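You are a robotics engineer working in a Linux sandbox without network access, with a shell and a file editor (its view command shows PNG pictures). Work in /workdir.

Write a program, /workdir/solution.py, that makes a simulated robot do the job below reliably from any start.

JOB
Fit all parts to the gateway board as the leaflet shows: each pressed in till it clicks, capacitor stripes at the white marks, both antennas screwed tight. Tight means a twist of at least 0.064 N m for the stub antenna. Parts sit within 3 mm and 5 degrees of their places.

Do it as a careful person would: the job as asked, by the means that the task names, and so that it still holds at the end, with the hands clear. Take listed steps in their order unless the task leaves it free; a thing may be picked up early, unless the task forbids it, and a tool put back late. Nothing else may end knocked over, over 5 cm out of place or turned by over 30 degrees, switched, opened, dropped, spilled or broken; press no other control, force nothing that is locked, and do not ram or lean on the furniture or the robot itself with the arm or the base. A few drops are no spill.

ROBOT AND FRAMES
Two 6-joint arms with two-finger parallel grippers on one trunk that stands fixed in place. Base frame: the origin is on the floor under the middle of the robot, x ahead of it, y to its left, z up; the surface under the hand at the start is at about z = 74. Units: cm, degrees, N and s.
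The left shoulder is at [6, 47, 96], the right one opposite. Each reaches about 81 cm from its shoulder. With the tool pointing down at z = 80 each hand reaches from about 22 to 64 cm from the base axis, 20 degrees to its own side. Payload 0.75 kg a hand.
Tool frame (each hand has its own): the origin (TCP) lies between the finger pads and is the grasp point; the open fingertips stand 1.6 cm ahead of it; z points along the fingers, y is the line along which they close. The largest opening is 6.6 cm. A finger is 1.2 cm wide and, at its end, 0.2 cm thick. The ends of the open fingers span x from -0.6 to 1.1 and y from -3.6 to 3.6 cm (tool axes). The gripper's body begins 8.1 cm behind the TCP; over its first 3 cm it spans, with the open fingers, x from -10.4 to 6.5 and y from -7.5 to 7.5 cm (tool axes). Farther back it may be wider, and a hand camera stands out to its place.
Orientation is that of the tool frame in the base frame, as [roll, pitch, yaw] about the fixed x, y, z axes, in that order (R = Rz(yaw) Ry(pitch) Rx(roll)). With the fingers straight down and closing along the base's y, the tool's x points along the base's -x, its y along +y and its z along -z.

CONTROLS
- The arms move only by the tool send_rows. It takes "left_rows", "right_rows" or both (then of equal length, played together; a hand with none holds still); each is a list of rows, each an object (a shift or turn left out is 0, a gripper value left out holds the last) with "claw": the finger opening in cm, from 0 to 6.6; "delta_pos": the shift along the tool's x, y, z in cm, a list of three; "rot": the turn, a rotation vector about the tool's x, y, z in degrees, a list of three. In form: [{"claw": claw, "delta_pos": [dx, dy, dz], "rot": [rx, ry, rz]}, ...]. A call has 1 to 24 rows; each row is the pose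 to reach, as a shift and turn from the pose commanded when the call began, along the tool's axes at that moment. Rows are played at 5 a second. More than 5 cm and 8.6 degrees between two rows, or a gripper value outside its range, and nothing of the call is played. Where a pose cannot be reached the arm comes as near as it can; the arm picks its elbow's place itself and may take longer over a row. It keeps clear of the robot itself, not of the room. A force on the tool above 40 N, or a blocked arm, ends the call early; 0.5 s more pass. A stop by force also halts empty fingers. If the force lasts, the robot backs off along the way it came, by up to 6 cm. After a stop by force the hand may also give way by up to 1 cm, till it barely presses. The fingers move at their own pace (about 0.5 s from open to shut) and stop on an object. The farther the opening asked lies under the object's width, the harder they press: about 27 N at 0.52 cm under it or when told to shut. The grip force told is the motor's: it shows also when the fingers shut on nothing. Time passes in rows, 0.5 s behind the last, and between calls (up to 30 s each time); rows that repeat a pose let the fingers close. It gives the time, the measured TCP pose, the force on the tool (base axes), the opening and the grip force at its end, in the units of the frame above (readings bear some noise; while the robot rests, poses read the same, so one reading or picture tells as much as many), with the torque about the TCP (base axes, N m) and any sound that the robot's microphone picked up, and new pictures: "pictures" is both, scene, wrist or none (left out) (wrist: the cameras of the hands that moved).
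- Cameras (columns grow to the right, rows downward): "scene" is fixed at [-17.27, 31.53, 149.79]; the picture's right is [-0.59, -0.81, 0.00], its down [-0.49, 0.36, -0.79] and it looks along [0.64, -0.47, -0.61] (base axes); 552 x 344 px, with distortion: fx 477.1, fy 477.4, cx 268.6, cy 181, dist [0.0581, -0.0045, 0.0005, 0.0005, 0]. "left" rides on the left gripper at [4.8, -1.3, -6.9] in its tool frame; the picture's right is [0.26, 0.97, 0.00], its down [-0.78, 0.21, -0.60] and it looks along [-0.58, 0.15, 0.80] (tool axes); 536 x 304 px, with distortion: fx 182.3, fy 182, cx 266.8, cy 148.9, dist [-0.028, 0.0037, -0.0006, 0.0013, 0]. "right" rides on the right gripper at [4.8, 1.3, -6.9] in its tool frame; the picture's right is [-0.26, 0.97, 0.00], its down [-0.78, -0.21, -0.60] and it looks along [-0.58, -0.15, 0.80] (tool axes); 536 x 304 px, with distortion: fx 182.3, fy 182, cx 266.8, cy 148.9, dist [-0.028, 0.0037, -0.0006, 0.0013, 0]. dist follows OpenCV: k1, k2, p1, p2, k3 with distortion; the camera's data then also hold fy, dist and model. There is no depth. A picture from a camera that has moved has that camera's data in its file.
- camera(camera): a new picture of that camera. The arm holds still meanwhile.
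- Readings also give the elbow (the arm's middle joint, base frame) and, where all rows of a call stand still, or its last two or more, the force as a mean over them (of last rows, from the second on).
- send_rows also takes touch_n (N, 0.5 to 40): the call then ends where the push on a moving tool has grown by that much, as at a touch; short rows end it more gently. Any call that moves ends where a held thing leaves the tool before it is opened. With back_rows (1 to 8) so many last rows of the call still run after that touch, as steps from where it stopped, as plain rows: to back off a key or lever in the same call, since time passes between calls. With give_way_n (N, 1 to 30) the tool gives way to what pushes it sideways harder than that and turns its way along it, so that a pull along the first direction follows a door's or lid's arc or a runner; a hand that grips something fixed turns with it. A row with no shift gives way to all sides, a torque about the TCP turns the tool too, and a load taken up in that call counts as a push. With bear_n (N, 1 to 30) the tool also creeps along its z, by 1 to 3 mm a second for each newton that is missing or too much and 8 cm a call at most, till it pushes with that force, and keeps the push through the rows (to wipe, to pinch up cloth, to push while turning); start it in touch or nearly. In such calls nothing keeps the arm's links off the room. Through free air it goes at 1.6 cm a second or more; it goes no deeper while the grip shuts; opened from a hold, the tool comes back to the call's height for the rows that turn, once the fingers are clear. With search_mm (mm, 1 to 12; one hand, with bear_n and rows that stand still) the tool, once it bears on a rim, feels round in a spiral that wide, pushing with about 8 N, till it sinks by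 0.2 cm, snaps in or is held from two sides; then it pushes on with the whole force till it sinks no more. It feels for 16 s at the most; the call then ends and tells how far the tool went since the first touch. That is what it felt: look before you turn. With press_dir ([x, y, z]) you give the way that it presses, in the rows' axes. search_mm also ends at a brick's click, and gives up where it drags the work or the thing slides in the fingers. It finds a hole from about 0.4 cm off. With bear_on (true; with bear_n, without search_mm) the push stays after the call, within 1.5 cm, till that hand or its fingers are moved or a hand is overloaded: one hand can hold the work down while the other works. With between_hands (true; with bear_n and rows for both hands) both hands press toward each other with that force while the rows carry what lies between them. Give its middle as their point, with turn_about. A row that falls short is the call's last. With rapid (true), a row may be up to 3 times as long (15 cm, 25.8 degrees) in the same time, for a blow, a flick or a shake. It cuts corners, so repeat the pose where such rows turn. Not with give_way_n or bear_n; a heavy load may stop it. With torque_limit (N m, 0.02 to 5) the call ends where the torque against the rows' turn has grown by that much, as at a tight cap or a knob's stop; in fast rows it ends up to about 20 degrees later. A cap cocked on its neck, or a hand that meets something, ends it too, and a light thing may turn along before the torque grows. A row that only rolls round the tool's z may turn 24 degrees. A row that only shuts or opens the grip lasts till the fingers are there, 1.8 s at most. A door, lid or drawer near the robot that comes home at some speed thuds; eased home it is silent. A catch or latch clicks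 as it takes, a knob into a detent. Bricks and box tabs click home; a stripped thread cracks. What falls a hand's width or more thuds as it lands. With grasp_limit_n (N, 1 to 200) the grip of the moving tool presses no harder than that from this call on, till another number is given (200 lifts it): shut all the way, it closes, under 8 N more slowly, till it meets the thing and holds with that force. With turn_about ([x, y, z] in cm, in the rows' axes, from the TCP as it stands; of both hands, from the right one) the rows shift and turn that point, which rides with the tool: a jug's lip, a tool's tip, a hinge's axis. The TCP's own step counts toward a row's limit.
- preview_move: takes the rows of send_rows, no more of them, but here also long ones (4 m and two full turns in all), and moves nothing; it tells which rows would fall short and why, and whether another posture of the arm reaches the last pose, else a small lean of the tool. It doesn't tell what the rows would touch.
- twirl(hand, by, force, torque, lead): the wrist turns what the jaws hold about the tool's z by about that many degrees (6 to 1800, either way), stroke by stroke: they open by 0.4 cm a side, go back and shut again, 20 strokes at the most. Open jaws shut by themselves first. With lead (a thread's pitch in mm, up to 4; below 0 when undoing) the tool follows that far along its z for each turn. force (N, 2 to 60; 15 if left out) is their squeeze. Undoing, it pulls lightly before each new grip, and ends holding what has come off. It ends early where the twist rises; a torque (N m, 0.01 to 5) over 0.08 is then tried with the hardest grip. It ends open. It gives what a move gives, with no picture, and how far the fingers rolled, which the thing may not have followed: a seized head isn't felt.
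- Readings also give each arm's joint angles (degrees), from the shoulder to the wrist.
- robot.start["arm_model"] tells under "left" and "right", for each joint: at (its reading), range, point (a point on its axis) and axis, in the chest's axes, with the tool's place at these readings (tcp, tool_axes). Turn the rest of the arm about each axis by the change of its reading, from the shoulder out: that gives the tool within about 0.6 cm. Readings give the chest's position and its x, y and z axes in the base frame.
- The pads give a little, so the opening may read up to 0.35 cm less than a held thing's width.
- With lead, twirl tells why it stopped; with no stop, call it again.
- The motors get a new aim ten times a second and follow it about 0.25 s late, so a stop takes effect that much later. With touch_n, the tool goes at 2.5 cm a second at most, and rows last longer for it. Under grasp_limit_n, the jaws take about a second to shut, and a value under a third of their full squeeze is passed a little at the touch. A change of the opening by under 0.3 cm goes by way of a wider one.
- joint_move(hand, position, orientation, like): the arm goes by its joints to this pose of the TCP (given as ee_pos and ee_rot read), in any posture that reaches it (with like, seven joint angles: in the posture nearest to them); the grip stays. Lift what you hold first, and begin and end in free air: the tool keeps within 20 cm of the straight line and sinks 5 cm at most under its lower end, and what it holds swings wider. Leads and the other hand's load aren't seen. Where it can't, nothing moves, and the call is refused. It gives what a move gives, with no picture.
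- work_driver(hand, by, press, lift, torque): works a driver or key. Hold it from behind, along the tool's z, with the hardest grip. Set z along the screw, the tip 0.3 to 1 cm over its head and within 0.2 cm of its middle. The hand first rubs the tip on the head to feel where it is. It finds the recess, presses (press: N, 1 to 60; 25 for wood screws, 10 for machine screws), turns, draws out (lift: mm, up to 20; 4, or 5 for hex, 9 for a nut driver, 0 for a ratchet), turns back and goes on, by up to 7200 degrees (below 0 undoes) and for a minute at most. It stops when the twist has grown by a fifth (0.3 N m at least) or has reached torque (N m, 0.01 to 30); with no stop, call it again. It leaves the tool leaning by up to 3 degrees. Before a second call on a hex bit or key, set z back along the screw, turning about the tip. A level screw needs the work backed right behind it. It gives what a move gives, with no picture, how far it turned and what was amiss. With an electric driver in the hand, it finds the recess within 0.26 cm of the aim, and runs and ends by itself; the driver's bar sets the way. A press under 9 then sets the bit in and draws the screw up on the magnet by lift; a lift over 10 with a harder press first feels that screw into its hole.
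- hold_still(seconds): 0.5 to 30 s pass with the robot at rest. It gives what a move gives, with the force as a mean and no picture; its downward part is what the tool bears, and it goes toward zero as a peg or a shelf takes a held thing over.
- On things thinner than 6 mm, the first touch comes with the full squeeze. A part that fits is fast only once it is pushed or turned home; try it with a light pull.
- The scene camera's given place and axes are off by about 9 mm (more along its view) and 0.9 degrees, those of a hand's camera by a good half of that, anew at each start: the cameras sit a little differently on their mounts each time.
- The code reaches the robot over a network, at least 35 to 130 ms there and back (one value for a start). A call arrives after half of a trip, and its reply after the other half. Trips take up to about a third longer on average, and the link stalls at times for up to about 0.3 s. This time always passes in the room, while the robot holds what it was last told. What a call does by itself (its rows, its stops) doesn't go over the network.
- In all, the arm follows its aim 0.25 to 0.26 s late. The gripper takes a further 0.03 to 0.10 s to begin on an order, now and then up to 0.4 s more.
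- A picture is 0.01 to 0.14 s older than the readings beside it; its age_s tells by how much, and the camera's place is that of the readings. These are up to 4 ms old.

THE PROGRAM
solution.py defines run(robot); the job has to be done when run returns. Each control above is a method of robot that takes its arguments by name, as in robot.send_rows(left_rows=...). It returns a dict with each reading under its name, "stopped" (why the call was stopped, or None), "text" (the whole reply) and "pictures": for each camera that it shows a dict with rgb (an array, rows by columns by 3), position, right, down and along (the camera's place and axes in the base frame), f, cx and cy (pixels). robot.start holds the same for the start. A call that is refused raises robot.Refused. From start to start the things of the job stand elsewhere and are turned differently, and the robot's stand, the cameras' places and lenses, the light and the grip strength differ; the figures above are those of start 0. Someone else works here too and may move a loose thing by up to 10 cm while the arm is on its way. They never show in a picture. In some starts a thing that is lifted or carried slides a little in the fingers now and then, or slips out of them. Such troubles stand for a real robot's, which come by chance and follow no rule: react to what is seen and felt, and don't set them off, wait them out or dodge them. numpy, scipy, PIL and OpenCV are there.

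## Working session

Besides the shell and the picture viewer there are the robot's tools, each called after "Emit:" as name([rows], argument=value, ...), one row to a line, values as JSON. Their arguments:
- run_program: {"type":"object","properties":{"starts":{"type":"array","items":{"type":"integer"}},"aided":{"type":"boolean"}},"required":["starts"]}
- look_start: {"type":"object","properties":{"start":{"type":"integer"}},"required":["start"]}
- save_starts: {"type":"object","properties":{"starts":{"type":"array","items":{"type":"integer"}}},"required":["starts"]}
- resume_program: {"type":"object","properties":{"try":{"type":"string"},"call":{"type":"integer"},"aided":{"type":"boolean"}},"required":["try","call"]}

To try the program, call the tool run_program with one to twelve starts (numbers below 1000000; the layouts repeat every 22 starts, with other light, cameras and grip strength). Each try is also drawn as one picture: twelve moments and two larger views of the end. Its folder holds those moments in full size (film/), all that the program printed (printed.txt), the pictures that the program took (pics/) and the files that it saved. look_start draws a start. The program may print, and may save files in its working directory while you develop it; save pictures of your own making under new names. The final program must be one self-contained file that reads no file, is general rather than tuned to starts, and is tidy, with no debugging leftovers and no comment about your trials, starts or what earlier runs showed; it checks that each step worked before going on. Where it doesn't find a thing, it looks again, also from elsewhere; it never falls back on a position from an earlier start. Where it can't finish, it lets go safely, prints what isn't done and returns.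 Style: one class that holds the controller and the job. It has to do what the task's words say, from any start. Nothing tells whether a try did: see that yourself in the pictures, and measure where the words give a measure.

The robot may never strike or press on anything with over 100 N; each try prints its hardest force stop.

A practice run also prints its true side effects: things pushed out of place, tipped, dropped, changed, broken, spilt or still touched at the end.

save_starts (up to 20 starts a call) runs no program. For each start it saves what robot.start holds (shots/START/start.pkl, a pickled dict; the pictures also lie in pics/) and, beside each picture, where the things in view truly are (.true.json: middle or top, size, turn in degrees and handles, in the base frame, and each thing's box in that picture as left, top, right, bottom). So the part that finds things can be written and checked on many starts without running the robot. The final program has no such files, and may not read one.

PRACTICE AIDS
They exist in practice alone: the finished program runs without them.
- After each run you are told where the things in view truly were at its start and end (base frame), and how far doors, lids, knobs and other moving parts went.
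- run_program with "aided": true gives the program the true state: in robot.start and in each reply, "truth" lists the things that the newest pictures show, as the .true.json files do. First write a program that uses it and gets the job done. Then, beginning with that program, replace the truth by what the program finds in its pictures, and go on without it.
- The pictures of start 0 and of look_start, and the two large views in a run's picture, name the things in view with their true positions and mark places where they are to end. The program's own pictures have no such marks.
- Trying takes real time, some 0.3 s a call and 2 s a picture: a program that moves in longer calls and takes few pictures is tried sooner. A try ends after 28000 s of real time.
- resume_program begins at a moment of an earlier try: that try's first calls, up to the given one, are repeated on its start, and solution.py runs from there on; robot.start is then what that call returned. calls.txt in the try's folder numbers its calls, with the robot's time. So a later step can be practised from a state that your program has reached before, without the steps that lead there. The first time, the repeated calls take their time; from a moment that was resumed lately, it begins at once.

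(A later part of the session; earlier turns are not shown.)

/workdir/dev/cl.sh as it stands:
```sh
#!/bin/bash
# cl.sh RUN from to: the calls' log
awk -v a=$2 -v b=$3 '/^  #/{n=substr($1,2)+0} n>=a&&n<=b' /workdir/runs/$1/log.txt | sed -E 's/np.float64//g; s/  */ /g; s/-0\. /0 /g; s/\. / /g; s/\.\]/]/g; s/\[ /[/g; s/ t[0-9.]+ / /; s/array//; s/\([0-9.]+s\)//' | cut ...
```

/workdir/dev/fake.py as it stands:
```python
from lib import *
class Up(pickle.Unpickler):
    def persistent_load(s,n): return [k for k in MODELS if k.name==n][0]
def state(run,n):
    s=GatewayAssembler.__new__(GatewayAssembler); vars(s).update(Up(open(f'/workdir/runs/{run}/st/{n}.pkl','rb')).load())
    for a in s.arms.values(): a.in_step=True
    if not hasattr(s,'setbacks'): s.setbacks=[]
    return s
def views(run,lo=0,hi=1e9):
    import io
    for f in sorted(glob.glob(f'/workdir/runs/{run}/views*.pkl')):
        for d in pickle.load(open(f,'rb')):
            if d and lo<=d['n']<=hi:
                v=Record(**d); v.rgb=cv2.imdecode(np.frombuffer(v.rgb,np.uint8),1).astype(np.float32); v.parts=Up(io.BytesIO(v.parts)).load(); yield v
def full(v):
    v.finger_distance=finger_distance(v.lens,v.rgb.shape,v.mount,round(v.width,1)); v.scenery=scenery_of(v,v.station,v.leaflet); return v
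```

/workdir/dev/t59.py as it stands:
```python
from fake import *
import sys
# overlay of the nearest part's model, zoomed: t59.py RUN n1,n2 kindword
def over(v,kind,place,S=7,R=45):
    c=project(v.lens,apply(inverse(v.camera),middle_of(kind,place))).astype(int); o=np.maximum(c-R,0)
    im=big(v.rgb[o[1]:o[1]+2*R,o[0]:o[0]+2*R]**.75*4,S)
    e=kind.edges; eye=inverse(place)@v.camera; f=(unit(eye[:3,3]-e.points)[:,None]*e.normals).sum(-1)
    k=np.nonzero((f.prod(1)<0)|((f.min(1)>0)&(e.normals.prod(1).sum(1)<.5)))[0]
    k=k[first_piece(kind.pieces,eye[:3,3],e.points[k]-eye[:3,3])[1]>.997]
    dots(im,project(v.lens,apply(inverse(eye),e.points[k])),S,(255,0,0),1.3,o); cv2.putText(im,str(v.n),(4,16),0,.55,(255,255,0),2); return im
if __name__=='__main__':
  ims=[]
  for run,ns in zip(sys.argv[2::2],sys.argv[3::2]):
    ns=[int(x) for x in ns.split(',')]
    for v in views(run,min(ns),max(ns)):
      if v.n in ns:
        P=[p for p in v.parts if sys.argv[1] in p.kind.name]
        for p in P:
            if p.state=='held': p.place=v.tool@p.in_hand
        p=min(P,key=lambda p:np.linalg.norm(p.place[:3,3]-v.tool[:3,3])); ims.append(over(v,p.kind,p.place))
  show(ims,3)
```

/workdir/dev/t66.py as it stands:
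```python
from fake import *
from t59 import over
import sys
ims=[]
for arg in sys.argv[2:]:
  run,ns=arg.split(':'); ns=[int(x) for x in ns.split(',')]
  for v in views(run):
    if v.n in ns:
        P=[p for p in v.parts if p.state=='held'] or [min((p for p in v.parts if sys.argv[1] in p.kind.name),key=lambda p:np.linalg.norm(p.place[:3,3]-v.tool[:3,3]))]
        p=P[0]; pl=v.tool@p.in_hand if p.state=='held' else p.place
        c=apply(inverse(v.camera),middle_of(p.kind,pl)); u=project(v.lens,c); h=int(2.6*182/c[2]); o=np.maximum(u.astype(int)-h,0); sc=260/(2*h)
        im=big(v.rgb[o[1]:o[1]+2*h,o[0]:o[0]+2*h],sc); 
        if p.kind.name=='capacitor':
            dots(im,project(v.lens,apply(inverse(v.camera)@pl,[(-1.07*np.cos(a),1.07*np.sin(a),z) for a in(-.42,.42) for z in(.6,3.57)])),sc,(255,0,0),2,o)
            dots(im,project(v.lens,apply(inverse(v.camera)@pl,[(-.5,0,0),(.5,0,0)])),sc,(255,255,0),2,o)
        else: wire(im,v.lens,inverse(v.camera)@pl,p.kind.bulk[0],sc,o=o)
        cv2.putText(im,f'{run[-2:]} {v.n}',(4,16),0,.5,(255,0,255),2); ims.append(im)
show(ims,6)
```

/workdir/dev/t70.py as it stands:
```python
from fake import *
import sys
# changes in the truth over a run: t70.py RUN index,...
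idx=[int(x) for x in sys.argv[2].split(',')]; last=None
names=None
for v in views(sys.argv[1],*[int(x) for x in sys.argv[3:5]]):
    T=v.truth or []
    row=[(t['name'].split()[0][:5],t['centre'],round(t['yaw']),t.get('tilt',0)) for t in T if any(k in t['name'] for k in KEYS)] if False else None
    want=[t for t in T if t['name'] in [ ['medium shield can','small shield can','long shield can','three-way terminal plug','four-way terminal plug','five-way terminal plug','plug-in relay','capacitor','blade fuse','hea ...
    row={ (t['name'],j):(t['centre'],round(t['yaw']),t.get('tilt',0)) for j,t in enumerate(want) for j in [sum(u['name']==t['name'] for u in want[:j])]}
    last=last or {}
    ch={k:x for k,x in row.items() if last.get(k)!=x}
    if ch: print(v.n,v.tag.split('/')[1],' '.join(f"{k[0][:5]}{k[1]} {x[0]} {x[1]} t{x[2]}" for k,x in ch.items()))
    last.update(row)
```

```bash
cd /workdir; sed -n 140,280p src/b_model.py; cat src/c_see.py
```

```text
    tools = tools.astype(np.float32)
    spots = tools[:, :3, :3] @ points.T.astype(np.float32) + tools[:, :3, 3:]
    room = np.minimum((spots[:, 2] - TABLE_HEIGHT - margins).min(1), limit)
    reach = limit + margins.max()
    low, high = spots.min(2) - reach, spots.max(2) + reach
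    for obstacle in obstacles:
        close = np.nonzero((low < obstacle.high).all(1) & (high > obstacle.low).all(1))[0]
        if len(close):
            mine = spots[close]
            near = ((mine > (obstacle.low - reach).astype(np.float32)[:, None])
                    & (mine < (obstacle.high + reach).astype(np.float32)[:, None])).all(1)
            owner, index = np.nonzero(near)
            distance = (obstacle.normals @ mine[owner, :, index].T + obstacle.heights[:, None]).max(0)
            np.minimum.at(room, close[owner], distance - margins[index])
    return room


def forward(hand, q):
    """The tool's pose at these joint angles."""
    upper = about(EZ, q[..., 0]) @ about(EY, q[..., 1])
    fore = upper @ about(EY, q[..., 2])
    wrist = fore @ about(EX, q[..., 3]) @ about(EY, q[..., 4]) @ about(EX, q[..., 5])
    tip = SHOULDER[hand] + UPPER_ARM * upper[..., 0] + FOREARM * fore[..., 0] + HAND_LENGTH * wrist[..., 0]
    return pose(tip, wrist @ TOOL_AXES)


def base_pose(hand, step):
    """The transform that shifts a whole arm and turns it about its shoulder."""
    return nudged(pose(SHOULDER[hand]), step) @ pose(-SHOULDER[hand])


def wrapped(degrees):
    return (degrees + 180) % 360 - 180


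def postures(hand, tool):
    """The two sets of joint angles (wrist bent down, wrist bent up) for a tool pose; NaN beyond reach."""
    wrist = tool[..., :3, 3] - HAND_LENGTH * tool[..., :3, 2] - SHOULDER[hand]
    cosine = ((wrist ** 2).sum(-1) - UPPER_ARM ** 2 - FOREARM ** 2) / (2 * UPPER_ARM * FOREARM)
    elbow = np.arccos(np.where(np.abs(cosine) <= 1, cosine, np.nan))
    lift = (-np.arctan2(wrist[..., 2], np.hypot(wrist[..., 0], wrist[..., 1]))
            - np.arctan2(FOREARM * np.sin(elbow), UPPER_ARM + FOREARM * cosine))
    swing = np.arctan2(wrist[..., 1], wrist[..., 0])
    fore = about(EZ, np.degrees(swing)) @ about(EY, np.degrees(lift + elbow))
    m = np.swapaxes(fore, -1, -2) @ tool[..., :3, :3] @ TOOL_AXES.T
    q = np.degrees(np.stack([swing, lift, elbow, np.arctan2(m[..., 1, 0], -m[..., 2, 0]),
                             np.arccos(np.clip(m[..., 0, 0], -1, 1)), np.arctan2(m[..., 0, 1], m[..., 0, 2])], -1))
    return np.stack([q, wrapped(q * [1, 1, 1, 1, -1, 1] + [0, 0, 0, 180, 0, 180])], -2)


def joints_near(hand, tool, like):
    """The joint angles for a tool pose that continue the given ones."""
    both = like + wrapped(postures(hand, tool) - like)
    return both[np.argmin(np.abs(both - like).sum(1))]


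def joint_room(q):
    """How many degrees the joints keep from their ends and from a straight wrist; negative if unusable."""
    room = np.minimum(np.minimum(q - JOINT_LOW, JOINT_HIGH - q).min(-1), np.abs(q[..., 4]) - 10)
    return np.nan_to_num(room, nan=-90)


def lag_terms(q, direction):
    """Per joint: 1, a measure of the weight's lever on it, and its direction of travel."""
    lift, slope = np.radians([q[1], q[1] + q[2]])
    hand = forward("right", q * [0, 1, 1, 1, 1, 1])[:3, 2]
    fore = np.cos(slope) + 0.3 * hand[0]
    roll = np.radians(q[3])
    lever = [0, 0.65 * np.cos(lift) + 0.55 * fore, fore, -hand[1] * np.cos(slope),
             hand[0] * np.cos(roll) + hand[1] * np.sin(roll) * np.sin(slope), 0]
    return np.stack([np.ones(6), lever, direction], 1)


def fingers_at(tool, width):
    return [(body, tool @ pose(side * width / 2 * EY)) for body, side in FINGERS]


# ---------------------------------------------------------------- the station
# Its frame: origin in the middle of the board's surface, x away from the robot, y to the left.

TABLE_LEVEL, TRAY_LEVEL = -2.6, -2.12
BOARD = block(17.0, 28.0, (-0.16, 0))
CARRIER = [block(18.4, 29.4, (TABLE_LEVEL, -0.02)), block(19.0, 32.0, (TABLE_LEVEL, -2.0))]
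TRAYS = [block((-7.62, 10.62), y, (TABLE_LEVEL, TRAY_LEVEL)) for y in ((18.1, 44.9), (-44.9, -18.1))]
# The trays' pockets: middle, extent in x and y, height.
POCKETS = [block((x - a / 2, x + a / 2), (y - b / 2, y + b / 2), (TRAY_LEVEL, TRAY_LEVEL + h)) for x, y, a, b, h in (
    (7.5, -21.3, 2.4, 1.0, 0.75), (7.5, -28.1, 2.2, 1.1, 0.65), (1.5, -21.3, 1.6, 3.0, 1.0),
    (1.5, -34.9, 1.75, 4.5, 1.0), (1.5, -41.7, 1.1, 3.75, 0.85), (-4.5, -21.3, 2.2, 1.1, 0.65),
    (-4.5, -41.7, 2.5, 1.9, 0.85), (7.5, 28.1, 1.75, 3.8, 1.0), (1.5, 28.1, 1.1, 3.75, 0.85),
    (1.5, 21.3, 2.5, 1.9, 0.85), (-4.5, 28.1, 2.4, 1.0, 0.75), (-4.5, 41.7, 2.5, 1.9, 0.85))]
WALLS = [block((46, 60), 200, (TABLE_LEVEL, 90)), block(200, (-80, -64), (TABLE_LEVEL, 90))]
# The leaflet's easel, in a frame at the middle of its foot.
LEAFLET = solid([(x, y, z) for x, z in ((0, 0), (15.4, 25.2), (22, 0)) for y in (-21.05, 21.05)])
LEAFLET_MARGIN = solid([(x, y, z) for x, z in ((-0.3, 0), (15, 25.2), (23, 0)) for y in (-22.5, 22.5)])
# Printed frames round the sockets: x from, x to, y from, y to.
PRINTED_FRAMES = (
    (5.256, 6.631, 11.203, 12.593), (4.226, 7.243, 4.048, 7.869), (4.317, 7.133, -0.625, 2.212),
    (4.411, 7.040, -7.672, -2.636), (5.229, 6.607, -12.594, -11.190), (-1.719, 1.739, 10.570, 13.063),
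    (-1.720, 1.738, 7.194, 9.685), (-1.374, 1.377, 1.494, 6.052), (-1.376, 1.374, -3.870, 0.686),
    (-1.086, 1.075, -8.625, -4.854), (-1.085, 1.072, -13.191, -9.401), (-6.796, -4.625, 10.096, 12.946),
    (-6.801, -4.624, 5.646, 9.262), (-6.795, -4.625, 0.511, 4.864), (-6.696, -4.338, -2.183, -0.990),
    (-6.698, -4.349, -4.736, -3.568), (-6.851, -4.198, -7.935, -5.941), (-6.850, -4.201, -10.496, -8.518),
    (-6.853, -4.197, -13.079, -11.090))
# Sockets: middle, extent in x and y, height.
SOCKETS = {
    "SH1": ((5.75, 5.97), (2.45, 3.2), 0.6), "SH2": ((5.75, 0.79), (2.27, 2.27), 0.6),
    "SH3": ((5.75, -5.16), (2.06, 4.41), 0.6), "U1": ((0, 3.8), (0.6, 4.0), 1.0), "U2": ((0, -1.6), (0.6, 4.0), 1.0),
    "F1": ((-5.57, -1.6), (2.15, 0.8), 0.85), "F2": ((-5.57, -4.2), (2.15, 0.8), 0.85),
    "J1": ((-5.79, 11.6), (1.32, 2.57), 1.0), "J2": ((-5.79, 7.5), (1.32, 3.34), 1.0),
    "J3": ((-5.79, 2.7), (1.32, 4.1), 1.0), "K1": ((-5.57, -7.0), (2.35, 1.55), 1.0),
    "K2": ((-5.57, -9.6), (2.35, 1.55), 1.0), "K3": ((-5.57, -12.2), (2.35, 1.55), 1.0),
    "C1": ((0, 11.9), (1.4, 0.4), 0.05), "C2": ((0, 8.5), (1.4, 0.4), 0.05),
    "M1": ((0, -6.8), (0.85, 3.5), 0.9), "M2": ((0, -11.37), (0.85, 3.5), 0.9),
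    "ANT1": ((5.93, 11.9), (1.0, 1.0), 1.2), "ANT2": ((5.93, -11.9), (1.0, 1.0), 1.2)}
FIXTURES = [block((x - a / 2, x + a / 2), (y - b / 2, y + b / 2), (0, h)) for (x, y), (a, b), h in SOCKETS.values()]


def frame_lines(x0, x1, y0, y1):
    corners = np.array([(x0, y0, 0), (x1, y0, 0), (x1, y1, 0), (x0, y1, 0)])
    return np.stack([corners, np.roll(corners, -1, 0)], 1)


PRINT_POINTS = along_lines(np.concatenate([frame_lines(*f) for f in PRINTED_FRAMES]), 0.4)
RIM_POINTS = along_lines(frame_lines(-8.5, 8.5, -14, 14), 0.6)


def grid(xs, ys, z):
    return np.array([(x, y, z) for x in xs for y in ys], float)


def tray_rims(eye):
    """Points on the trays' top edges that stand out against the mat from this point, and their directions."""
    lines = []
    for tray in TRAYS:
        (x0, y0, _), (x1, y1, _) = tray.vertices.min(0), tray.vertices.max(0)
        side_seen = np.array([eye[1] < y0, eye[0] > x1, eye[1] > y1, eye[0] < x0])
        lines.append(frame_lines(x0, x1, y0, y1)[~side_seen] + TRAY_LEVEL * EZ)
    return along_lines(np.concatenate(lines), 1.0)
# ---------------------------------------------------------------- measuring with the hand cameras

def pixel_slopes(lens, camera, points, normals):
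    """How far each point's pixel moves along its normal as the point moves along the outer axes."""
    local = apply(inverse(camera), points)
    change = project(lens, local[:, None] + 0.01 * np.eye(3)) - project(lens, local)[:, None]
    return 100 * (change * normals[:, None]).sum(-1) @ camera[:3, :3].T


def step_slopes(slopes, points, pivot):
    """The same for a step of the whole body that the points belong to."""
    return np.c_[slopes, np.radians(np.cross(points - pivot, slopes))]


def robust_step(slopes, errors, sigma, prior, offset):
    """The step that best removes the errors while keeping near the prior, and what the errors tell of it."""
    step = np.zeros(slopes.shape[1])
    for softness in (6.0, 3.0, 2.0, 2.0):
        weight = 1 / sigma ** 2 / (1 + ((errors - slopes @ step) / sigma / softness) ** 2) ** 2
        information = (slopes.T * weight) @ slopes
        step = np.linalg.solve(information + prior, slopes.T @ (weight * errors) - prior @ offset)
    return step, information, np.abs(errors - slopes @ step) < 2.5 * sigma


def joined(*finders):
    return lambda camera: [np.concatenate(column) for column in zip(*(find(camera) for find in finders))]


def fit_camera(lens, camera, start, spread, stages):
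    """Refines a camera's pose; each stage finds points of known lines in the picture."""
    prior = np.diag(1 / np.square(spread))
    for find, sigma in stages:
        points, normals, errors, clear = find(camera)
        points, normals, errors = points[clear], normals[clear], errors[clear]
        slopes = -step_slopes(pixel_slopes(lens, camera, points, normals), points, camera[:3, 3])
        step, information, good = robust_step(slopes, errors, sigma, prior, difference(camera, start))
        camera = nudged(camera, step)
    return Record(camera=camera, information=information, found=int(good.sum()), tried=len(clear))


def search_camera(lens, start, spread, shapes, widths, rng):
    """Coarse search for the camera's pose at which each set of lines encloses its marked pixels."""
    total = np.zeros(6)
    for i, width in enumerate(widths):
        images = [cv2.GaussianBlur(inside, (0, 0), 0.6 * width) for _, _, inside in shapes]

        def score(steps):
            back = inverse(nudged(start, total + steps))
            contrasts = []
            for (points, directions, _), image in zip(shapes, images):
                pixels, normals = line_normals(lens, apply(back, points), directions @ back[:, :3, :3].swapaxes(1, 2))
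                contrast = sample(image, pixels - width * normals) - sample(image, pixels + width * normals)
                contrasts.append(contrast * in_picture(image, pixels))
            return np.hstack(contrasts).mean(1) - 0.002 * (((total + steps) / spread) ** 2).sum(1)

        total = total + best_of(score, np.array(spread) / (1 + 1.5 * i), 8, 300, rng)[0]
    return nudged(start, total)


def measure_mount(view, start, rng):
    """The camera's pose on the hand, from the outlines of the open fingers."""
    points, directions = along_lines(FINGER_EDGES, 0.25)
    points = points + view.width / 2 * EY
    points, directions = np.r_[points, points @ MIRROR], np.r_[directions, -directions @ MIRROR]
    light = view.rgb.max(2)
    spread = (0.6, 0.6, 0.6, 0.5, 0.5, 0.5)

    def finder(reach):
        def find(camera):
            back = inverse(camera)
            pixels, normals = line_normals(view.lens, apply(back, points), directions @ back[:3, :3].T)
            errors, rise = find_steps(light, pixels, normals, reach)
            dark = sample(light, pixels + (errors - 2.5)[:, None] * normals) < 125
            return points, normals, errors, (rise > 35) & dark & in_picture(light, pixels, 6)
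        return find

    guess = search_camera(view.lens, start, spread, [(points, directions, np.clip((130 - light) / 50, 0, 1))],
                          (7, 2.5), rng)
    fit = fit_camera(view.lens, guess, start, spread, [(finder(r), r / 10) for r in (8, 5, 3, 2)])
    return fit if fit.found > 0.65 * fit.tried else None


def greenness(rgb):
    """1 where a pixel has the board's green, 0 where it is not green at all."""
    return np.clip(((rgb[..., 1] - np.maximum(rgb[..., 0], rgb[..., 2])) / (rgb[..., 1] + 20) - 0.03) / 0.15, 0, 1)


def pinkness(rgb):
    return np.clip(((np.minimum(rgb[..., 0], 1.15 * rgb[..., 2]) - rgb[..., 1]) / (rgb[..., 0] + 20) + 0.06) / 0.16, 0, 1)


def blueness(rgb):
    return np.clip(((rgb[..., 2] - rgb[..., 0]) / (rgb[..., 2] + 20) - 0.08) / 0.15, 0, 1)


def balance(mat):
    """The gains that give the mat its usual colour."""
    return (np.array([125.0, 165.0, 200.0]) / mat).astype(np.float32)


def find_pattern(view, start, spread, pattern, rng):
    """The level pose near the start at which each group of points falls on its colour."""
    maps = [cv2.GaussianBlur(colour(view.rgb), (0, 0), 1.0) for _, colour, _ in pattern]

    def places(steps):
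        return nudged(start, np.insert(steps, [2, 2, 2], 0, axis=-1))

    def score(steps):
        local = inverse(view.camera) @ places(steps)
        total = -0.003 * ((steps / spread) ** 2).sum(1)
        for image, (points, _, weight) in zip(maps, pattern):
            pixels = project(view.lens, apply(local, points))
            total += weight * np.where(in_picture(image, pixels), sample(image, pixels), 0.3).mean(1)
        return total

    step, value = best_of(score, np.array(spread, float), 12, 500, rng)
    return places(step), value


def find_station(view, rng):
    """Roughly where the green board lies between its two pink trays."""
    sides = np.array([[-1], [1]])
    trays = grid(np.linspace(-7, 10, 6), (sides * np.linspace(18.6, 44.7, 7)).ravel(), TRAY_LEVEL)
    board = grid(np.linspace(-8, 8, 6), np.linspace(-13.5, 13.5, 7), 0)
    pattern = [(trays, pinkness, 0.7), (board, greenness, 0.3)]
    return find_pattern(view, pose([50, -20, TABLE_HEIGHT - TABLE_LEVEL]), (8, 18, 4), pattern, rng)


def find_leaflet(view, station, rng):
    """Where the leaflet's foot cuts the blue mat off."""
    heights = np.array([1.0, 3.0, 5.0])[:, None] * unit(np.array([15.4, 0, 25.2]))
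    sheet = np.concatenate([heights + y * EY for y in (-20.2, 20.2)] + [heights[0] + grid([0], range(-18, 19, 4), 0)])
    mat = np.concatenate([heights + y * EY for y in (-22, 22)] + [grid([-0.9], range(-18, 19, 4), 0)])
    pattern = [(mat, blueness, 1.0), (sheet, blueness, -1.0)]
    return find_pattern(view, station @ pose([20, 0, TABLE_LEVEL]), (3, 9, 4), pattern, rng)


def measure_board(view, start, spread, blockers, rng):
    """The camera's pose in the station's frame, from the board's rim and the frames printed on it."""
    green, pink = greenness(view.rgb), pinkness(view.rgb)
    white = cv2.GaussianBlur(np.log(view.rgb.sum(2) + 60), (0, 0), 0.5)

    def visible(camera, lines, bodies, margin):
        back = inverse(camera)
        local = apply(back, lines[0])
        pixels, normals = line_normals(view.lens, local, lines[1] @ back[:3, :3].T)
        keep = in_picture(green, pixels, 5) & (local[:, 2] > 2)
        keep &= sample(view.finger_distance, pixels) > margin + 1
        points, pixels, normals = lines[0][keep], pixels[keep], normals[keep]
        for side in (-1, 1):
            rays = sight_lines(view.lens, np.r_[pixels + 2 * side * normals, [[0, 0]]])[:-1] @ camera[:3, :3].T
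            keep = np.isinf(nearest_entry(bodies, camera[:3, 3], rays))
            points, pixels, normals = points[keep], pixels[keep], normals[keep]
        return points, pixels, normals

    def rim(image, lines, reach):
        def find(camera):
            points, pixels, normals = visible(camera, lines, blockers, reach / 2)
            errors, rise = find_steps(image, pixels, normals, reach)
            return points, normals, errors, rise > 0.25
        return find

    def frames(reach):
        def find(camera):
            points, pixels, normals = visible(camera, PRINT_POINTS, blockers, 2)
            offsets = np.arange(-reach, reach + 0.01, 0.5)
            middle, left, right = (across(white, pixels, normals, offsets + k) for k in (0, -1.7, 1.7))
            errors, ridge = peak(middle - (left + right) / 2 - 0.3 * np.abs(left - right), offsets)
            return points, normals, errors, ridge > 0.03
        return find

    camera, stages = start, [(frames(2.5), 0.5), (frames(2), 0.3), (frames(1.5), 0.25)]
    if spread[0] > 0.2:
        rims = [(green, RIM_POINTS), (pink, tray_rims(start[:3, 3]))]
        shapes = [(points, -directions, np.where(view.finger_distance > 0, image, 0.5).astype(np.float32))
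                  for image, (points, directions) in rims]
        camera = search_camera(view.lens, start, spread, shapes, (10, 3) if spread[0] > 0.5 else (3,), rng)
        stages = [(joined(*(rim(*r, reach) for r in rims)), reach / 6) for reach in (6, 3)] + [
            (joined(frames(reach), rim(*rims[1], 2.5)), sigma) for reach, sigma in ((3, 0.7), (2, 0.4), (1.5, 0.3))]
    return fit_camera(view.lens, camera, start, spread, stages)


def finger_distance(lens, shape, mount, width):
    """For each pixel, how many pixels it lies from the fingers."""
    v, u = np.mgrid[0:shape[0]:2, 0:shape[1]:2]
    rays = sight_lines(lens, np.stack([u, v], -1) + 0.5) @ mount[:3, :3].T
    free = np.isinf(nearest_entry(fingers_at(np.eye(4), width), mount[:3, 3], rays)).reshape(u.shape)
    distance = cv2.distanceTransform(free.astype(np.uint8), cv2.DIST_L2, 5)
    return cv2.resize(np.maximum(2 * distance - 1, 0), shape[1::-1])


def shows(view, points, margin):
    """Which points lie in the picture, that many pixels from its border and from the fingers."""
    local = apply(inverse(view.camera), points)
    pixels = project(view.lens, local)
    return (local[..., 2] > 1) & in_picture(view.rgb, pixels, margin) & (sample(view.finger_distance, pixels) > margin)


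def weight_root(information, floor):
    """The matrix that weighs a measured pose, allowing for a least uncertainty."""
    covariance = np.linalg.inv(information + 1e-6 * np.eye(6)) + np.diag(np.square(floor))
    return np.linalg.cholesky(np.linalg.inv(covariance)).T
```

```bash
cd /workdir/dev; python t70.py 021_start0 1,5 368 445; echo; python t70.py 021_start2 1,5 300 420;  echo; python t70.py 021_start2 1,4 418 490; echo;  python t70.py 021_start12 1,3 300 390
```

```text
369 look_from small0 [58.8, -24.2, 77.2] -180 t0 five-0 [46.3, -75.4, 75.2] 38 t0
378 pick five-0 [46.3, -75.3, 78.1] 38 t1
379 go_over five-0 [47.2, -22.2, 80.1] 90 t6
380 insert five-0 [47.3, -22.2, 79.3] 90 t6
394 insert small0 [58.6, -24.2, 77.4] -179 t5 five-0 [47.2, -22.5, 79.7] 91 t8
395 insert small0 [58.5, -24.2, 77.4] -179 t3 five-0 [47.0, -22.5, 79.2] 90 t7
407 insert small0 [58.6, -24.2, 77.5] -179 t5 five-0 [47.1, -22.4, 79.8] 91 t10
408 insert small0 [58.3, -24.2, 77.4] -180 t4 five-0 [46.9, -22.4, 79.4] 90 t7
434 insert small0 [58.7, -24.2, 77.5] -180 t5 five-0 [47.2, -22.4, 79.8] 90 t10
438 go_over small0 [58.4, -24.2, 77.3] -180 t2 five-0 [28.0, -30.2, 76.7] -109 t9
441 let_go five-0 [25.6, -29.3, 74.7] -110 t90

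306 let_go five-0 [66.3, -66.8, 75.2] -57 t0
317 pick five-0 [66.4, -66.9, 77.8] -57 t0
318 go_over small0 [53.8, -29.2, 77.2] 0 t0 five-0 [41.8, -27.4, 80.0] -90 t1
319 insert five-0 [42.0, -27.4, 79.2] -90 t1
335 insert small0 [53.7, -29.2, 77.5] 1 t5 five-0 [41.8, -27.5, 79.7] -88 t0
336 insert small0 [53.9, -29.2, 77.3] 0 t3 five-0 [42.0, -27.3, 79.0] -90 t1
392 insert small0 [53.7, -29.2, 77.4] 0 t4 five-0 [41.8, -27.4, 79.3] -89 t1
393 insert small0 [53.9, -29.2, 77.3] 0 t3 five-0 [42.0, -27.3, 79.1] -89 t1
408 insert small0 [53.6, -29.2, 77.5] 1 t6 five-0 [41.8, -27.5, 79.9] -88 t1
412 go_over five-0 [32.8, -37.2, 75.2] 110 t0
416 let_go five-0 [33.3, -37.0, 74.7] 124 t90
420 look_from small0 [50.0, -29.2, 77.4] -1 t2

418 look_from four-0 [50.8, -2.2, 75.7] 89 t0
420 look_from small0 [50.0, -29.2, 77.4] -1 t2
427 pick four-0 [51.0, -2.3, 78.9] 90 t1
428 go_over four-0 [41.6, -22.5, 80.2] 91 t1
429 insert four-0 [41.8, -22.5, 79.1] 90 t1
442 insert four-0 [41.9, -22.5, 80.2] 88 t2
443 insert four-0 [42.0, -22.7, 79.5] 90 t1
457 insert four-0 [41.9, -22.8, 80.3] 89 t2
458 insert four-0 [41.9, -22.6, 79.2] 90 t1
471 insert four-0 [41.8, -22.7, 80.4] 88 t2
474 go_over four-0 [32.2, -35.2, 76.6] 90 t1
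480 go_over four-0 [32.4, -35.2, 76.5] 88 t8
484 let_go four-0 [32.8, -31.7, 75.5] 59 t90
486 look_from small0 [50.2, -29.2, 77.3] 0 t2

303 let_go small0 [53.8, -9.2, 77.2] 0 t0 three0 [34.1, -16.9, 75.2] 20 t0
315 pick three0 [34.0, -16.9, 78.3] 20 t0
316 go_over three0 [42.1, 1.6, 80.4] -89 t1
317 insert three0 [42.0, 1.5, 79.3] -89 t0
343 insert small0 [53.7, -9.2, 78.1] 0 t3 three0 [41.8, 1.5, 79.7] -91 t1
344 insert small0 [53.8, -9.3, 77.8] 0 t2 three0 [41.9, 1.5, 79.4] -90 t1
357 insert small0 [53.7, -9.2, 78.2] 0 t4 three0 [41.8, 1.4, 79.9] -91 t3
358 insert small0 [53.8, -9.3, 77.9] 0 t2 three0 [41.9, 1.5, 79.4] -90 t1
373 insert small0 [53.7, -9.2, 77.9] 0 t3 three0 [41.8, 1.5, 79.4] -91 t1
376 go_over small0 [57.3, -5.2, 77.7] 16 t0 three0 [28.4, -34.3, 76.6] -90 t52
379 let_go three0 [28.6, -36.4, 75.1] -108 t90
```

```bash
cd /workdir/dev; python t66.py plug 021_start0:372,378,379,380,394,395 021_start2:312,318,319,320,321,322,323,324 021_start12:308,312,313,314,315,316,317,318
```

```text
(no output)
```

View /workdir/v/a.png

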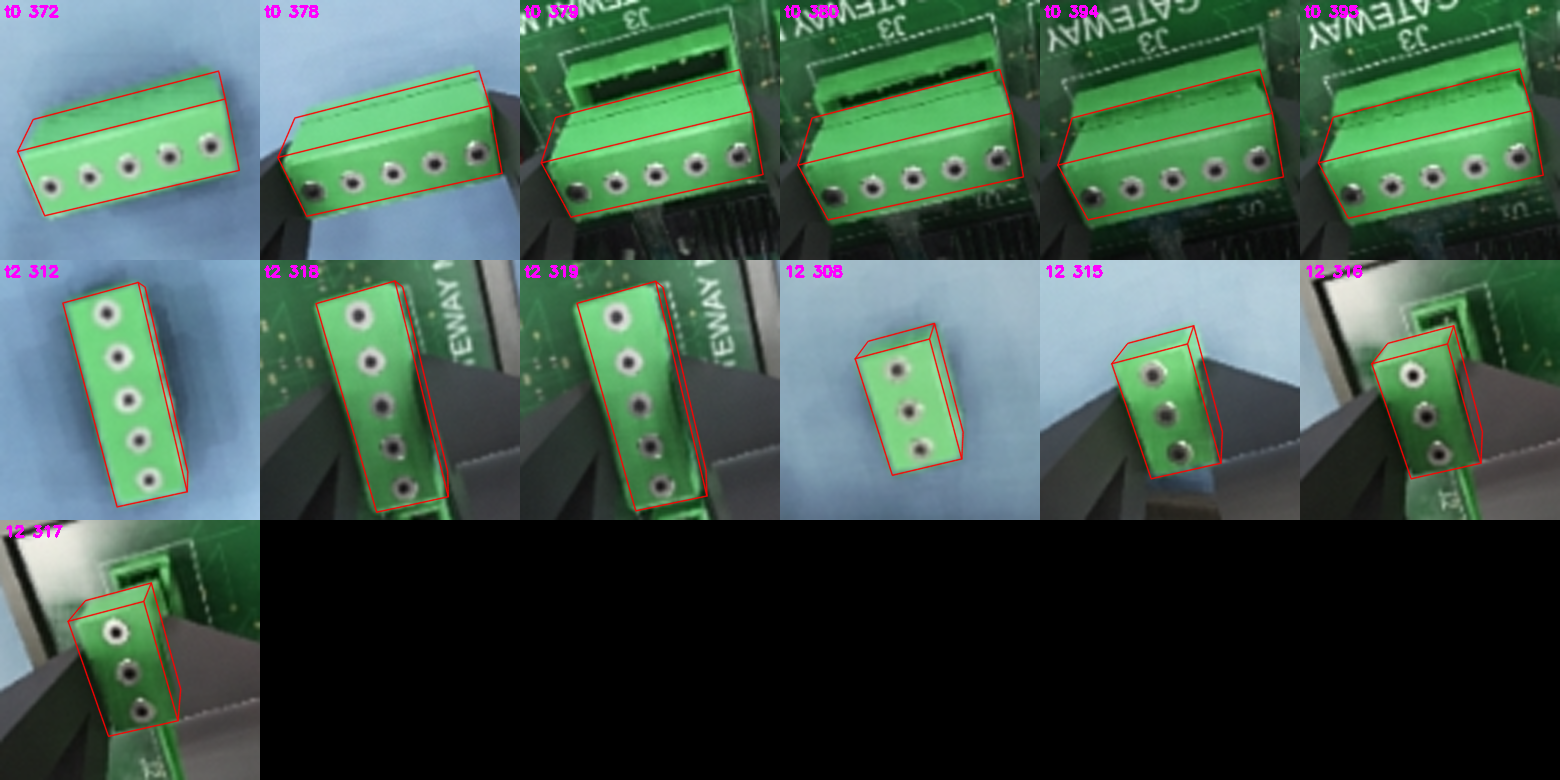

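```bash
cd /workdir; dev/cl.sh 021_start2 317 336 150; dev/cl.sh 021_start2 427 443 150; dev/cl.sh 021_start12 315 358 150
```

```text
 #317 lift/pick r* [18.41 -36.92 -0.14] rv [0 0.3 32.9] F [1 0 -6] w 1.23 27.7 
REFIT 1.21 [-0.04 0.05 -0.02 0.76 0.44 -0.26] 
 #318 travel/go_over r* [-6.23 2.58 2 ] rv [-0.2 0 0.2] F [0 -2 2] w 1.23 28.0 
REFIT 0.26 [0.05 0.06 -0.11 -0.17 0.1 0.35] 
SIGHT_SOCKET seat [-6.09 2.69 0.08] fix [-0.02 -0.01 0 -0.06 0.22 -0.05] part-seat [-0.2 -0.12 2.04 -0.28 -0.16 -0.17] 
 #319 creep/insert r* [-6.14 2.59 1.4 ] rv [-0.3 0.1 0.1] F [-8 -6 2] w 1.23 27.7 
REFIT 0.32 [0.02 0.03 -0.05 -0.72 0.15 0.14] 
SIGHT_SOCKET seat [-6.06 2.67 0.11] fix [0.01 -0.03 0.03 -0.02 0.22 -0.07] part-seat [-0.12 -0.08 1.34 -0.48 0.47 -0.22] 
 #320 creep/line_up r* [-6.12 2.71 1.39] rv [-0.2 0.4 -0.1] F [3 3 0] w 1.23 27.6 
 #321 creep/line_up r* [-6.1 2.72 1.25] rv [-0.1 0.2 -0.2] F [5 4 -1] w 1.23 27.6 
 #322 creep/line_up r* [-6.1 2.73 1.24] rv [0 0.2 -0.2] F [2 1 -0] w 1.23 27.7 
 #323 creep/line_up r* [-6.1 2.73 1.24] rv [0 0.2 -0.2] F [2 2 -1] w 1.23 27.7 
 #324 touch_down/feel_in r* [-6.22 2.61 0.91] rv [-0.3 0.6 -0.2] F [-1 -1 4] w 1.23 27.9 
 #325 bear/feel_in r* [-6.22 2.61 0.74] rv [-0.3 0.5 0 ] F [5 4 7] w 1.23 27.4 
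 #326 bear/feel_in r* [-6.22 2.62 0.6 ] rv [-0.2 0.3 0.2] F [2 2 10] w 1.23 27.9 
FEEL_IN 5-way plug True off [-0.16 -0.05 0.5 -0.17 0.09 0.31] depth 0.92 
 #327 creep/press_home r* [-6.21 2.62 0.59] rv [-0.3 0.3 0.3] F [-8 -5 13] w 1.23 28.0 
 #328 bear/press_home r* [-6.22 2.62 0.56] rv [-0.4 0.3 0.4] F [5 4 13] w 1.23 27.4 
 #329 bear/press_home r* [-6.2 2.59 0.52] rv [-0.5 0.1 0.7] F [5 5 19] w 1.23 27.7 
 #330 bear/press_home r* [-6.19 2.58 0.51] rv [-0.5 -0.3 1 ] F [6 5 23] w 1.23 27.9 
 #331 bear/press_home r* [-6.2 2.58 0.51] rv [-0.6 -0.4 1.2] F [0 2 25] w 1.23 27.4 
 #332 bear/press_home r* [-6.19 2.57 0.49] rv [-0.7 -0.5 1.3] F [5 6 31] w 1.24 28.2 
 #333 bear/press_home r* [-6.17 2.56 0.48] rv [-1 -0.8 1.5] F [3 4 36] w 1.24 28.6 
 #334 rest/press_home r* [-6.2 2.59 0.49] rv [-0.8 -0.9 1.5] F [4 5 1] w 1.24 28.2 
PRESS_HOME 5-way plug False off [-0.14 -0.08 0.38 -0.74 -1.14 1.55] 
 #335 lift/insert r* [-6.32 2.51 1.94] rv [-0.9 -0.5 1.8] F [3 3 -7] w 1.23 28.3 
REFIT 0.31 [0.04 0.01 -0.05 -0.67 0.71 0.24] 
SIGHT_SOCKET seat [-6.13 2.71 0.04] fix [-0.06 0.01 -0.04 0.06 0 -0.53] part-seat [-0.21 -0.24 1.96 -1.67 0.07 1.88] 
 #336 creep/insert r* [-6.16 2.66 1.28] rv [-0.1 -0.3 -0.5] F [0 0 1] w 1.23 28.0 
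REFIT 0.35 [0 0 0 0 0 -0] 
SIGHT_SOCKET seat [-5.97 2.58 -0.12] fix [0.1 -0.12 -0.2 0.08 0.14 -0.02] part-seat [-0.19 0.08 1.4 -0.17 -0.39 -0.49] 
 #427 lift/pick r* [3.04 27.73 0.82] rv [0.1 0.7 -0.9] F [6 4 -6] w 1.24 28.1 
REFIT 1.18 [-0.05 -0.06 -0.02 0.06 -0.49 -0.14] 
 #428 travel/go_over r* [-6.4 7.48 2.12] rv [0 0.1 0.4] F [1 2 4] w 1.23 28.0 
REFIT 0.34 [0.04 -0.01 -0.08 0.55 0.03 -0.18] 
SIGHT_SOCKET seat [-6.11 7.6 -0.1 ] fix [-0.04 0.1 -0.18 0.25 0.07 -0.26] part-seat [-0.3 -0.13 2.31 -0.25 0.41 1.08] 
 #429 creep/insert r* [-6.23 7.51 1.12] rv [0 0.5 0.1] F [-4 -1 3] w 1.23 28.2 
REFIT 0.30 [0 0 0 0 0 0] 
SIGHT_SOCKET seat [-6.08 7.5 0.04] fix [-0.01 0 -0.04 -0.2 0.34 0.33] part-seat [-0.15 0.01 1.07 0.2 0.15 -0.21] 
 #430 creep/line_up r* [-6.08 7.48 1.11] rv [0 0 0.2] F [-1 1 -2] w 1.23 27.7 
 #431 creep/line_up r* [-6.06 7.47 1.11] rv [0 0 0.2] F [3 2 -1] w 1.23 27.7 
 #432 touch_down/feel_in r* [-6.28 7.35 0.5 ] rv [-0.4 0.6 0.4] F [-4 -1 2] w 1.23 27.4 
 #433 bear/feel_in r* [-6.37 7.29 0.32] rv [-0.5 0.8 0.1] F [-2 0 7] w 1.23 28.1 
FEEL_IN 4-way plug True off [-0.29 -0.21 0.27 -0.3 0.49 -0.21] depth 0.92 
 #434 creep/press_home r* [-6.33 7.34 0.31] rv [-0.3 0.9 0.3] F [-8 -3 9] w 1.23 27.8 
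 #435 bear/press_home r* [-6.3 7.35 0.3 ] rv [0 1.1 0.1] F [-2 -1 12] w 1.23 27.9 
 #436 bear/press_home r* [-6.29 7.36 0.28] rv [0.2 1.2 -0.4] F [-1 -1 18] w 1.23 27.8 
 #437 bear/press_home r* [-6.28 7.37 0.27] rv [0.2 1.3 -0.8] F [4 -1 24] w 1.23 28.1 
 #438 bear/press_home r* [-6.27 7.38 0.28] rv [0.3 1.4 -1.1] F [3 0 26] w 1.23 28.0 
 #439 bear/press_home r* [-6.27 7.4 0.27] rv [0.4 1.6 -1.5] F [4 1 31] w 1.23 28.0 
 #440 bear/press_home r* [-6.27 7.41 0.26] rv [0.6 1.7 -1.8] F [-2 0 34] w 1.23 28.0 
 #441 rest/press_home r* [-6.28 7.43 0.29] rv [0.7 1.8 -1.9] F [-1 -1 0] w 1.23 27.6 
PRESS_HOME 4-way plug False off [-0.21 -0.07 0.25 0.84 1.5 -2.28] 
 #442 lift/insert r* [-6.19 7.5 2.22] rv [0.8 1.7 -1.5] F [-1 1 -6] w 1.23 27.7 
REFIT 0.36 [0 0 0 0 0 0] 
SIGHT_SOCKET seat [-6.11 7.38 0.19] fix [-0.04 -0.12 0.11 -0.15 0.13 0.15] part-seat [-0.08 0.11 2.04 0.89 1.53 -1.6 ] 
 #443 creep/insert r* [-6.06 7.3 1.57] rv [-0.2 0.5 0 ] F [-2 -1 4] w 1.23 27.6 
REFIT 0.20 [0 0 0 0 0 0] 
SIGHT_SOCKET seat [-6.14 7.4 0.25] fix [-0.07 -0.1 0.17 -0.02 -0.07 -0.25] part-seat [0.08 -0.1 1.32 -0.18 0.56 0.26] 
 #315 lift/pick r* [-13.97 -6.91 0.36] rv [0 -0.2 108.7] F [3 2 -5] w 1.26 23.5 stops so far: 1, the hardest at 48 N
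REFIT 1.24 [0 0 0 0 0 -0] 
 #316 travel/go_over r* [-5.95 11.59 2.39] rv [0.3 -0.2 0.1] F [1 0 4] w 1.26 23.3 stops so far: 1, the hardest at 48 N
REFIT 0.31 [0.03 -0.1 -0.02 -0.29 0.06 -0.18] 
SIGHT_SOCKET seat [-6.05 11.6 0.06] fix [0.02 0 -0.02 0.01 0.06 -0.03] part-seat [0.01 0.01 2.36 0.33 -0.57 0.28] 
 #317 creep/insert r* [-6.09 11.55 1.4 ] rv [-0.1 -0.1 -0.1] F [-10 -11 2] w 1.26 24.4 stops so far: 1, the hardest at 48 N
REFIT 0.31 [0 0 0 0 0 0] 
SIGHT_SOCKET seat [-6.01 11.64 0.03] fix [0.06 0.04 -0.05 0.03 -0.11 0.03] part-seat [-0.07 -0.09 1.37 -0.1 -0.03 -0.12] 
 #318 creep/line_up r* [-5.94 11.81 1.56] rv [0.1 -0.1 0 ] F [-5 -6 2] w 1.26 24.1 stops so far: 1, the hardest at 48 N
 #319 touch_down/feel_in r* [-5.91 11.82 1.47] rv [0.3 -0.1 -0.2] F [-8 -10 6] w 1.26 24.0 stops so far: 1, the hardest at 48 N
 #320 bear/feel_in r* [-5.92 11.81 1.46] rv [0.3 -0.1 -0.2] F [7 7 9] w 1.26 23.7 stops so far: 1, the hardest at 48 N
 #321 bear/feel_in r* [-5.9 11.81 1.45] rv [0.6 -0.4 -0.3] F [8 10 12] w 1.26 23.8 stops so far: 1, the hardest at 48 N
 #322 creep/feel_in r* [-6.03 11.74 1.45] rv [0.2 0.2 -0.1] F [-7 -9 2] w 1.26 24.1 stops so far: 1, the hardest at 48 N
 #323 creep/line_up r* [-6.03 11.91 1.44] rv [0.6 0.1 0.1] F [4 5 -1] w 1.26 24.1 stops so far: 1, the hardest at 48 N
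 #324 creep/line_up r* [-5.99 11.88 1.52] rv [0.4 0 0.1] F [0 0 1] w 1.26 23.8 stops so far: 1, the hardest at 48 N
 #325 touch_down/feel_in r* [-5.91 11.9 1.48] rv [0.5 0 -0.2] F [-10 -12 5] w 1.26 24.0 stops so far: 1, the hardest at 48 N
 #326 bear/feel_in r* [-5.91 11.9 1.48] rv [0.6 0 -0.2] F [-2 -4 7] w 1.26 23.6 stops so far: 1, the hardest at 48 N
 #327 bear/feel_in r* [-5.89 11.91 1.46] rv [0.8 -0.1 -0.3] F [8 8 13] w 1.26 23.8 stops so far: 1, the hardest at 48 N
 #328 creep/feel_in r* [-6.18 11.61 1.29] rv [0.3 0.4 -0.2] F [12 17 -4] w 1.26 23.7 stops so far: 1, the hardest at 48 N
 #329 creep/line_up r* [-6.16 11.63 1.32] rv [0.3 0.4 -0.1] F [-2 -3 -0] w 1.26 24.0 stops so far: 1, the hardest at 48 N
 #330 creep/line_up r* [-6.16 11.65 1.33] rv [0.4 0.4 -0.1] F [-2 -3 0] w 1.26 23.4 stops so far: 1, the hardest at 48 N
 #331 creep/line_up r* [-6.13 11.66 1.34] rv [0.4 0.3 -0.1] F [-2 -2 -1] w 1.26 23.7 stops so far: 1, the hardest at 48 N
 #332 touch_down/feel_in r* [-6.29 11.49 0.79] rv [0.1 0.5 -0.1] F [-6 -7 3] w 1.26 23.7 stops so far: 1, the hardest at 48 N
 #333 bear/feel_in r* [-6.22 11.41 0.75] rv [0.2 0.5 -0.2] F [2 4 5] w 1.26 23.3 stops so far: 1, the hardest at 48 N
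 #334 bear/feel_in r* [-6.19 11.45 0.64] rv [0.3 0.4 -0.2] F [-1 1 9] w 1.26 23.5 stops so far: 1, the hardest at 48 N
FEEL_IN 3-way plug True off [-0.18 -0.18 0.6 0.26 0.48 -0.25] depth 0.92 
 #335 creep/press_home r* [-6.16 11.57 0.62] rv [0.4 0.4 -0.2] F [-12 -16 6] w 1.26 23.2 stops so far: 1, the hardest at 48 N
 #336 bear/press_home r* [-6.13 11.56 0.52] rv [0.3 0.5 -0.2] F [-2 -2 10] w 1.26 23.5 stops so far: 1, the hardest at 48 N
 #337 bear/press_home r* [-6.15 11.55 0.31] rv [0.4 0.5 -0.3] F [6 7 16] w 1.26 23.2 stops so far: 1, the hardest at 48 N
 #338 bear/press_home r* [-6.14 11.54 0.31] rv [0.5 0.6 -0.4] F [7 8 22] w 1.26 23.9 stops so far: 1, the hardest at 48 N
 #339 bear/press_home r* [-6.14 11.54 0.31] rv [0.6 0.5 -0.5] F [9 8 25] w 1.26 23.4 stops so far: 1, the hardest at 48 N
 #340 bear/press_home r* [-6.12 11.54 0.31] rv [0.7 0.5 -0.5] F [3 2 31] w 1.26 23.7 stops so far: 1, the hardest at 48 N
 #341 bear/press_home r* [-6.11 11.53 0.3 ] rv [0.7 0.5 -0.6] F [8 9 36] w 1.26 23.6 stops so far: 1, the hardest at 48 N
 #342 rest/press_home r* [-6.17 11.61 0.29] rv [1 0.4 -0.6] F [2 3 -3] w 1.26 23.4 stops so far: 1, the hardest at 48 N
PRESS_HOME 3-way plug False off [-0.15 -0.03 0.26 0.96 0.52 -0.64] 
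 #343 lift/insert r* [-6.3 11.51 1.79] rv [0.6 0.7 -0.8] F [1 3 -8] w 1.26 24.1 stops so far: 1, the hardest at 48 N
REFIT 0.36 [-0.03 0.02 -0.02 -0.06 -0.99 -0.22] 
SIGHT_SOCKET seat [-6.14 11.36 0.07] fix [-0.07 -0.24 -0.01 -0.11 -0.08 0.45] part-seat [-0.14 0.09 1.73 -0.29 0.69 -1.01] 
 #344 creep/insert r* [-6.17 11.46 1.41] rv [-0.2 -0.2 0.3] F [7 9 -6] w 1.26 24.1 stops so far: 1, the hardest at 48 N
REFIT 0.37 [0 0 0 0 0 -0] 
SIGHT_SOCKET seat [-6.1 11.58 0.23] fix [-0.03 -0.02 0.15 -0.04 0.01 0.13] part-seat [-0.07 -0.12 1.19 -0.15 -0.21 0.19] 
 #345 creep/line_up r* [-6.1 11.54 1.25] rv [0 -0.5 0.2] F [8 8 -2] w 1.26 23.9 stops so far: 1, the hardest at 48 N
 #346 creep/line_up r* [-6.12 11.53 1.18] rv [0.1 -0.5 0.2] F [2 3 -1] w 1.26 23.5 stops so far: 1, the hardest at 48 N
 #347 touch_down/feel_in r* [-6.12 11.53 1.06] rv [0 -0.5 0.2] F [2 2 2] w 1.26 23.5 stops so far: 1, the hardest at 48 N
 #348 bear/feel_in r* [-6.18 11.48 0.71] rv [0 -0.4 0.1] F [4 5 2] w 1.26 23.6 stops so far: 1, the hardest at 48 N
FEEL_IN 3-way plug True off [-0.08 -0.1 0.49 0.07 -0.4 -0.04] depth 0.92 
 #349 creep/press_home r* [-6.19 11.48 0.36] rv [0 -0.4 0.1] F [-3 -4 3] w 1.26 23.7 stops so far: 1, the hardest at 48 N
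 #350 bear/press_home r* [-6.18 11.46 0.35] rv [0.5 -0.8 -0.1] F [9 11 10] w 1.26 23.4 stops so far: 1, the hardest at 48 N
 #351 bear/press_home r* [-6.15 11.47 0.33] rv [0.8 -1 -0.3] F [7 8 16] w 1.26 23.3 stops so far: 1, the hardest at 48 N
 #352 bear/press_home r* [-6.14 11.46 0.33] rv [1 -1.1 -0.4] F [6 7 20] w 1.26 23.5 stops so far: 1, the hardest at 48 N
 #353 bear/press_home r* [-6.12 11.46 0.33] rv [1.2 -1.3 -0.4] F [-3 -3 25] w 1.26 23.6 stops so far: 1, the hardest at 48 N
 #354 bear/press_home r* [-6.11 11.46 0.31] rv [1.3 -1.4 -0.5] F [9 11 31] w 1.26 23.7 stops so far: 1, the hardest at 48 N
 #355 bear/press_home r* [-6.1 11.45 0.32] rv [1.4 -1.3 -0.6] F [10 12 35] w 1.26 24.0 stops so far: 1, the hardest at 48 N
 #356 rest/press_home r* [-6.18 11.52 0.32] rv [1.8 -1.6 -0.7] F [1 2 -3] w 1.26 24.3 stops so far: 1, the hardest at 48 N
PRESS_HOME 3-way plug False off [-0.07 -0.05 0.09 1.83 -1.58 -0.78] 
 #357 lift/insert r* [-6.31 11.47 1.97] rv [1.5 -1.4 -0.9] F [5 6 -8] w 1.26 23.3 stops so far: 1, the hardest at 48 N
REFIT 0.37 [0 0 0 0 0 -0] 
SIGHT_SOCKET seat [-6.14 11.47 0.26] fix [-0.07 -0.12 0.18 -0.07 -0.1 -0.05] part-seat [-0.17 -0.01 1.71 1.57 -1.27 -0.86] 
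 #358 creep/insert r* [-6.14 11.48 1.46] rv [-0.4 -0.4 -0.2] F [-12 -15 -1] w 1.26 23.8 stops so far: 1, the hardest at 48 N
REFIT 0.34 [0 0 0 0 0 -0] 
SIGHT_SOCKET seat [-6.11 11.38 -0.18] fix [-0.04 -0.22 -0.26 -0.06 0.15 0.15] part-seat [-0.03 0.1 1.64 -0.39 -0.54 -0.36] 
```

```bash
cd /workdir/dev; cat t55.py; python t55.py 021_start12 316,317,343,344; ls ../runs/021_start12/film
```

```text
from fake import *
import sys
run=sys.argv[1]; ns=[int(x) for x in sys.argv[2].split(',')]; ims=[]
for v in views(run):
    if v.n in ns:
        im=big(v.rgb[10:250,130:450],2); cv2.putText(im,f'{v.n} {v.tag[:30]}',(4,16),0,.55,(255,255,0),2); ims.append(im)
show(ims,3)
00_0s.png
01_50s.png
02_162s.png
03_263s.png
04_408s.png
05_626s.png
06_954s.png
07_1178s.png
08_1452s.png
09_1801s.png
10_2462s.png
11_2766s.png
```

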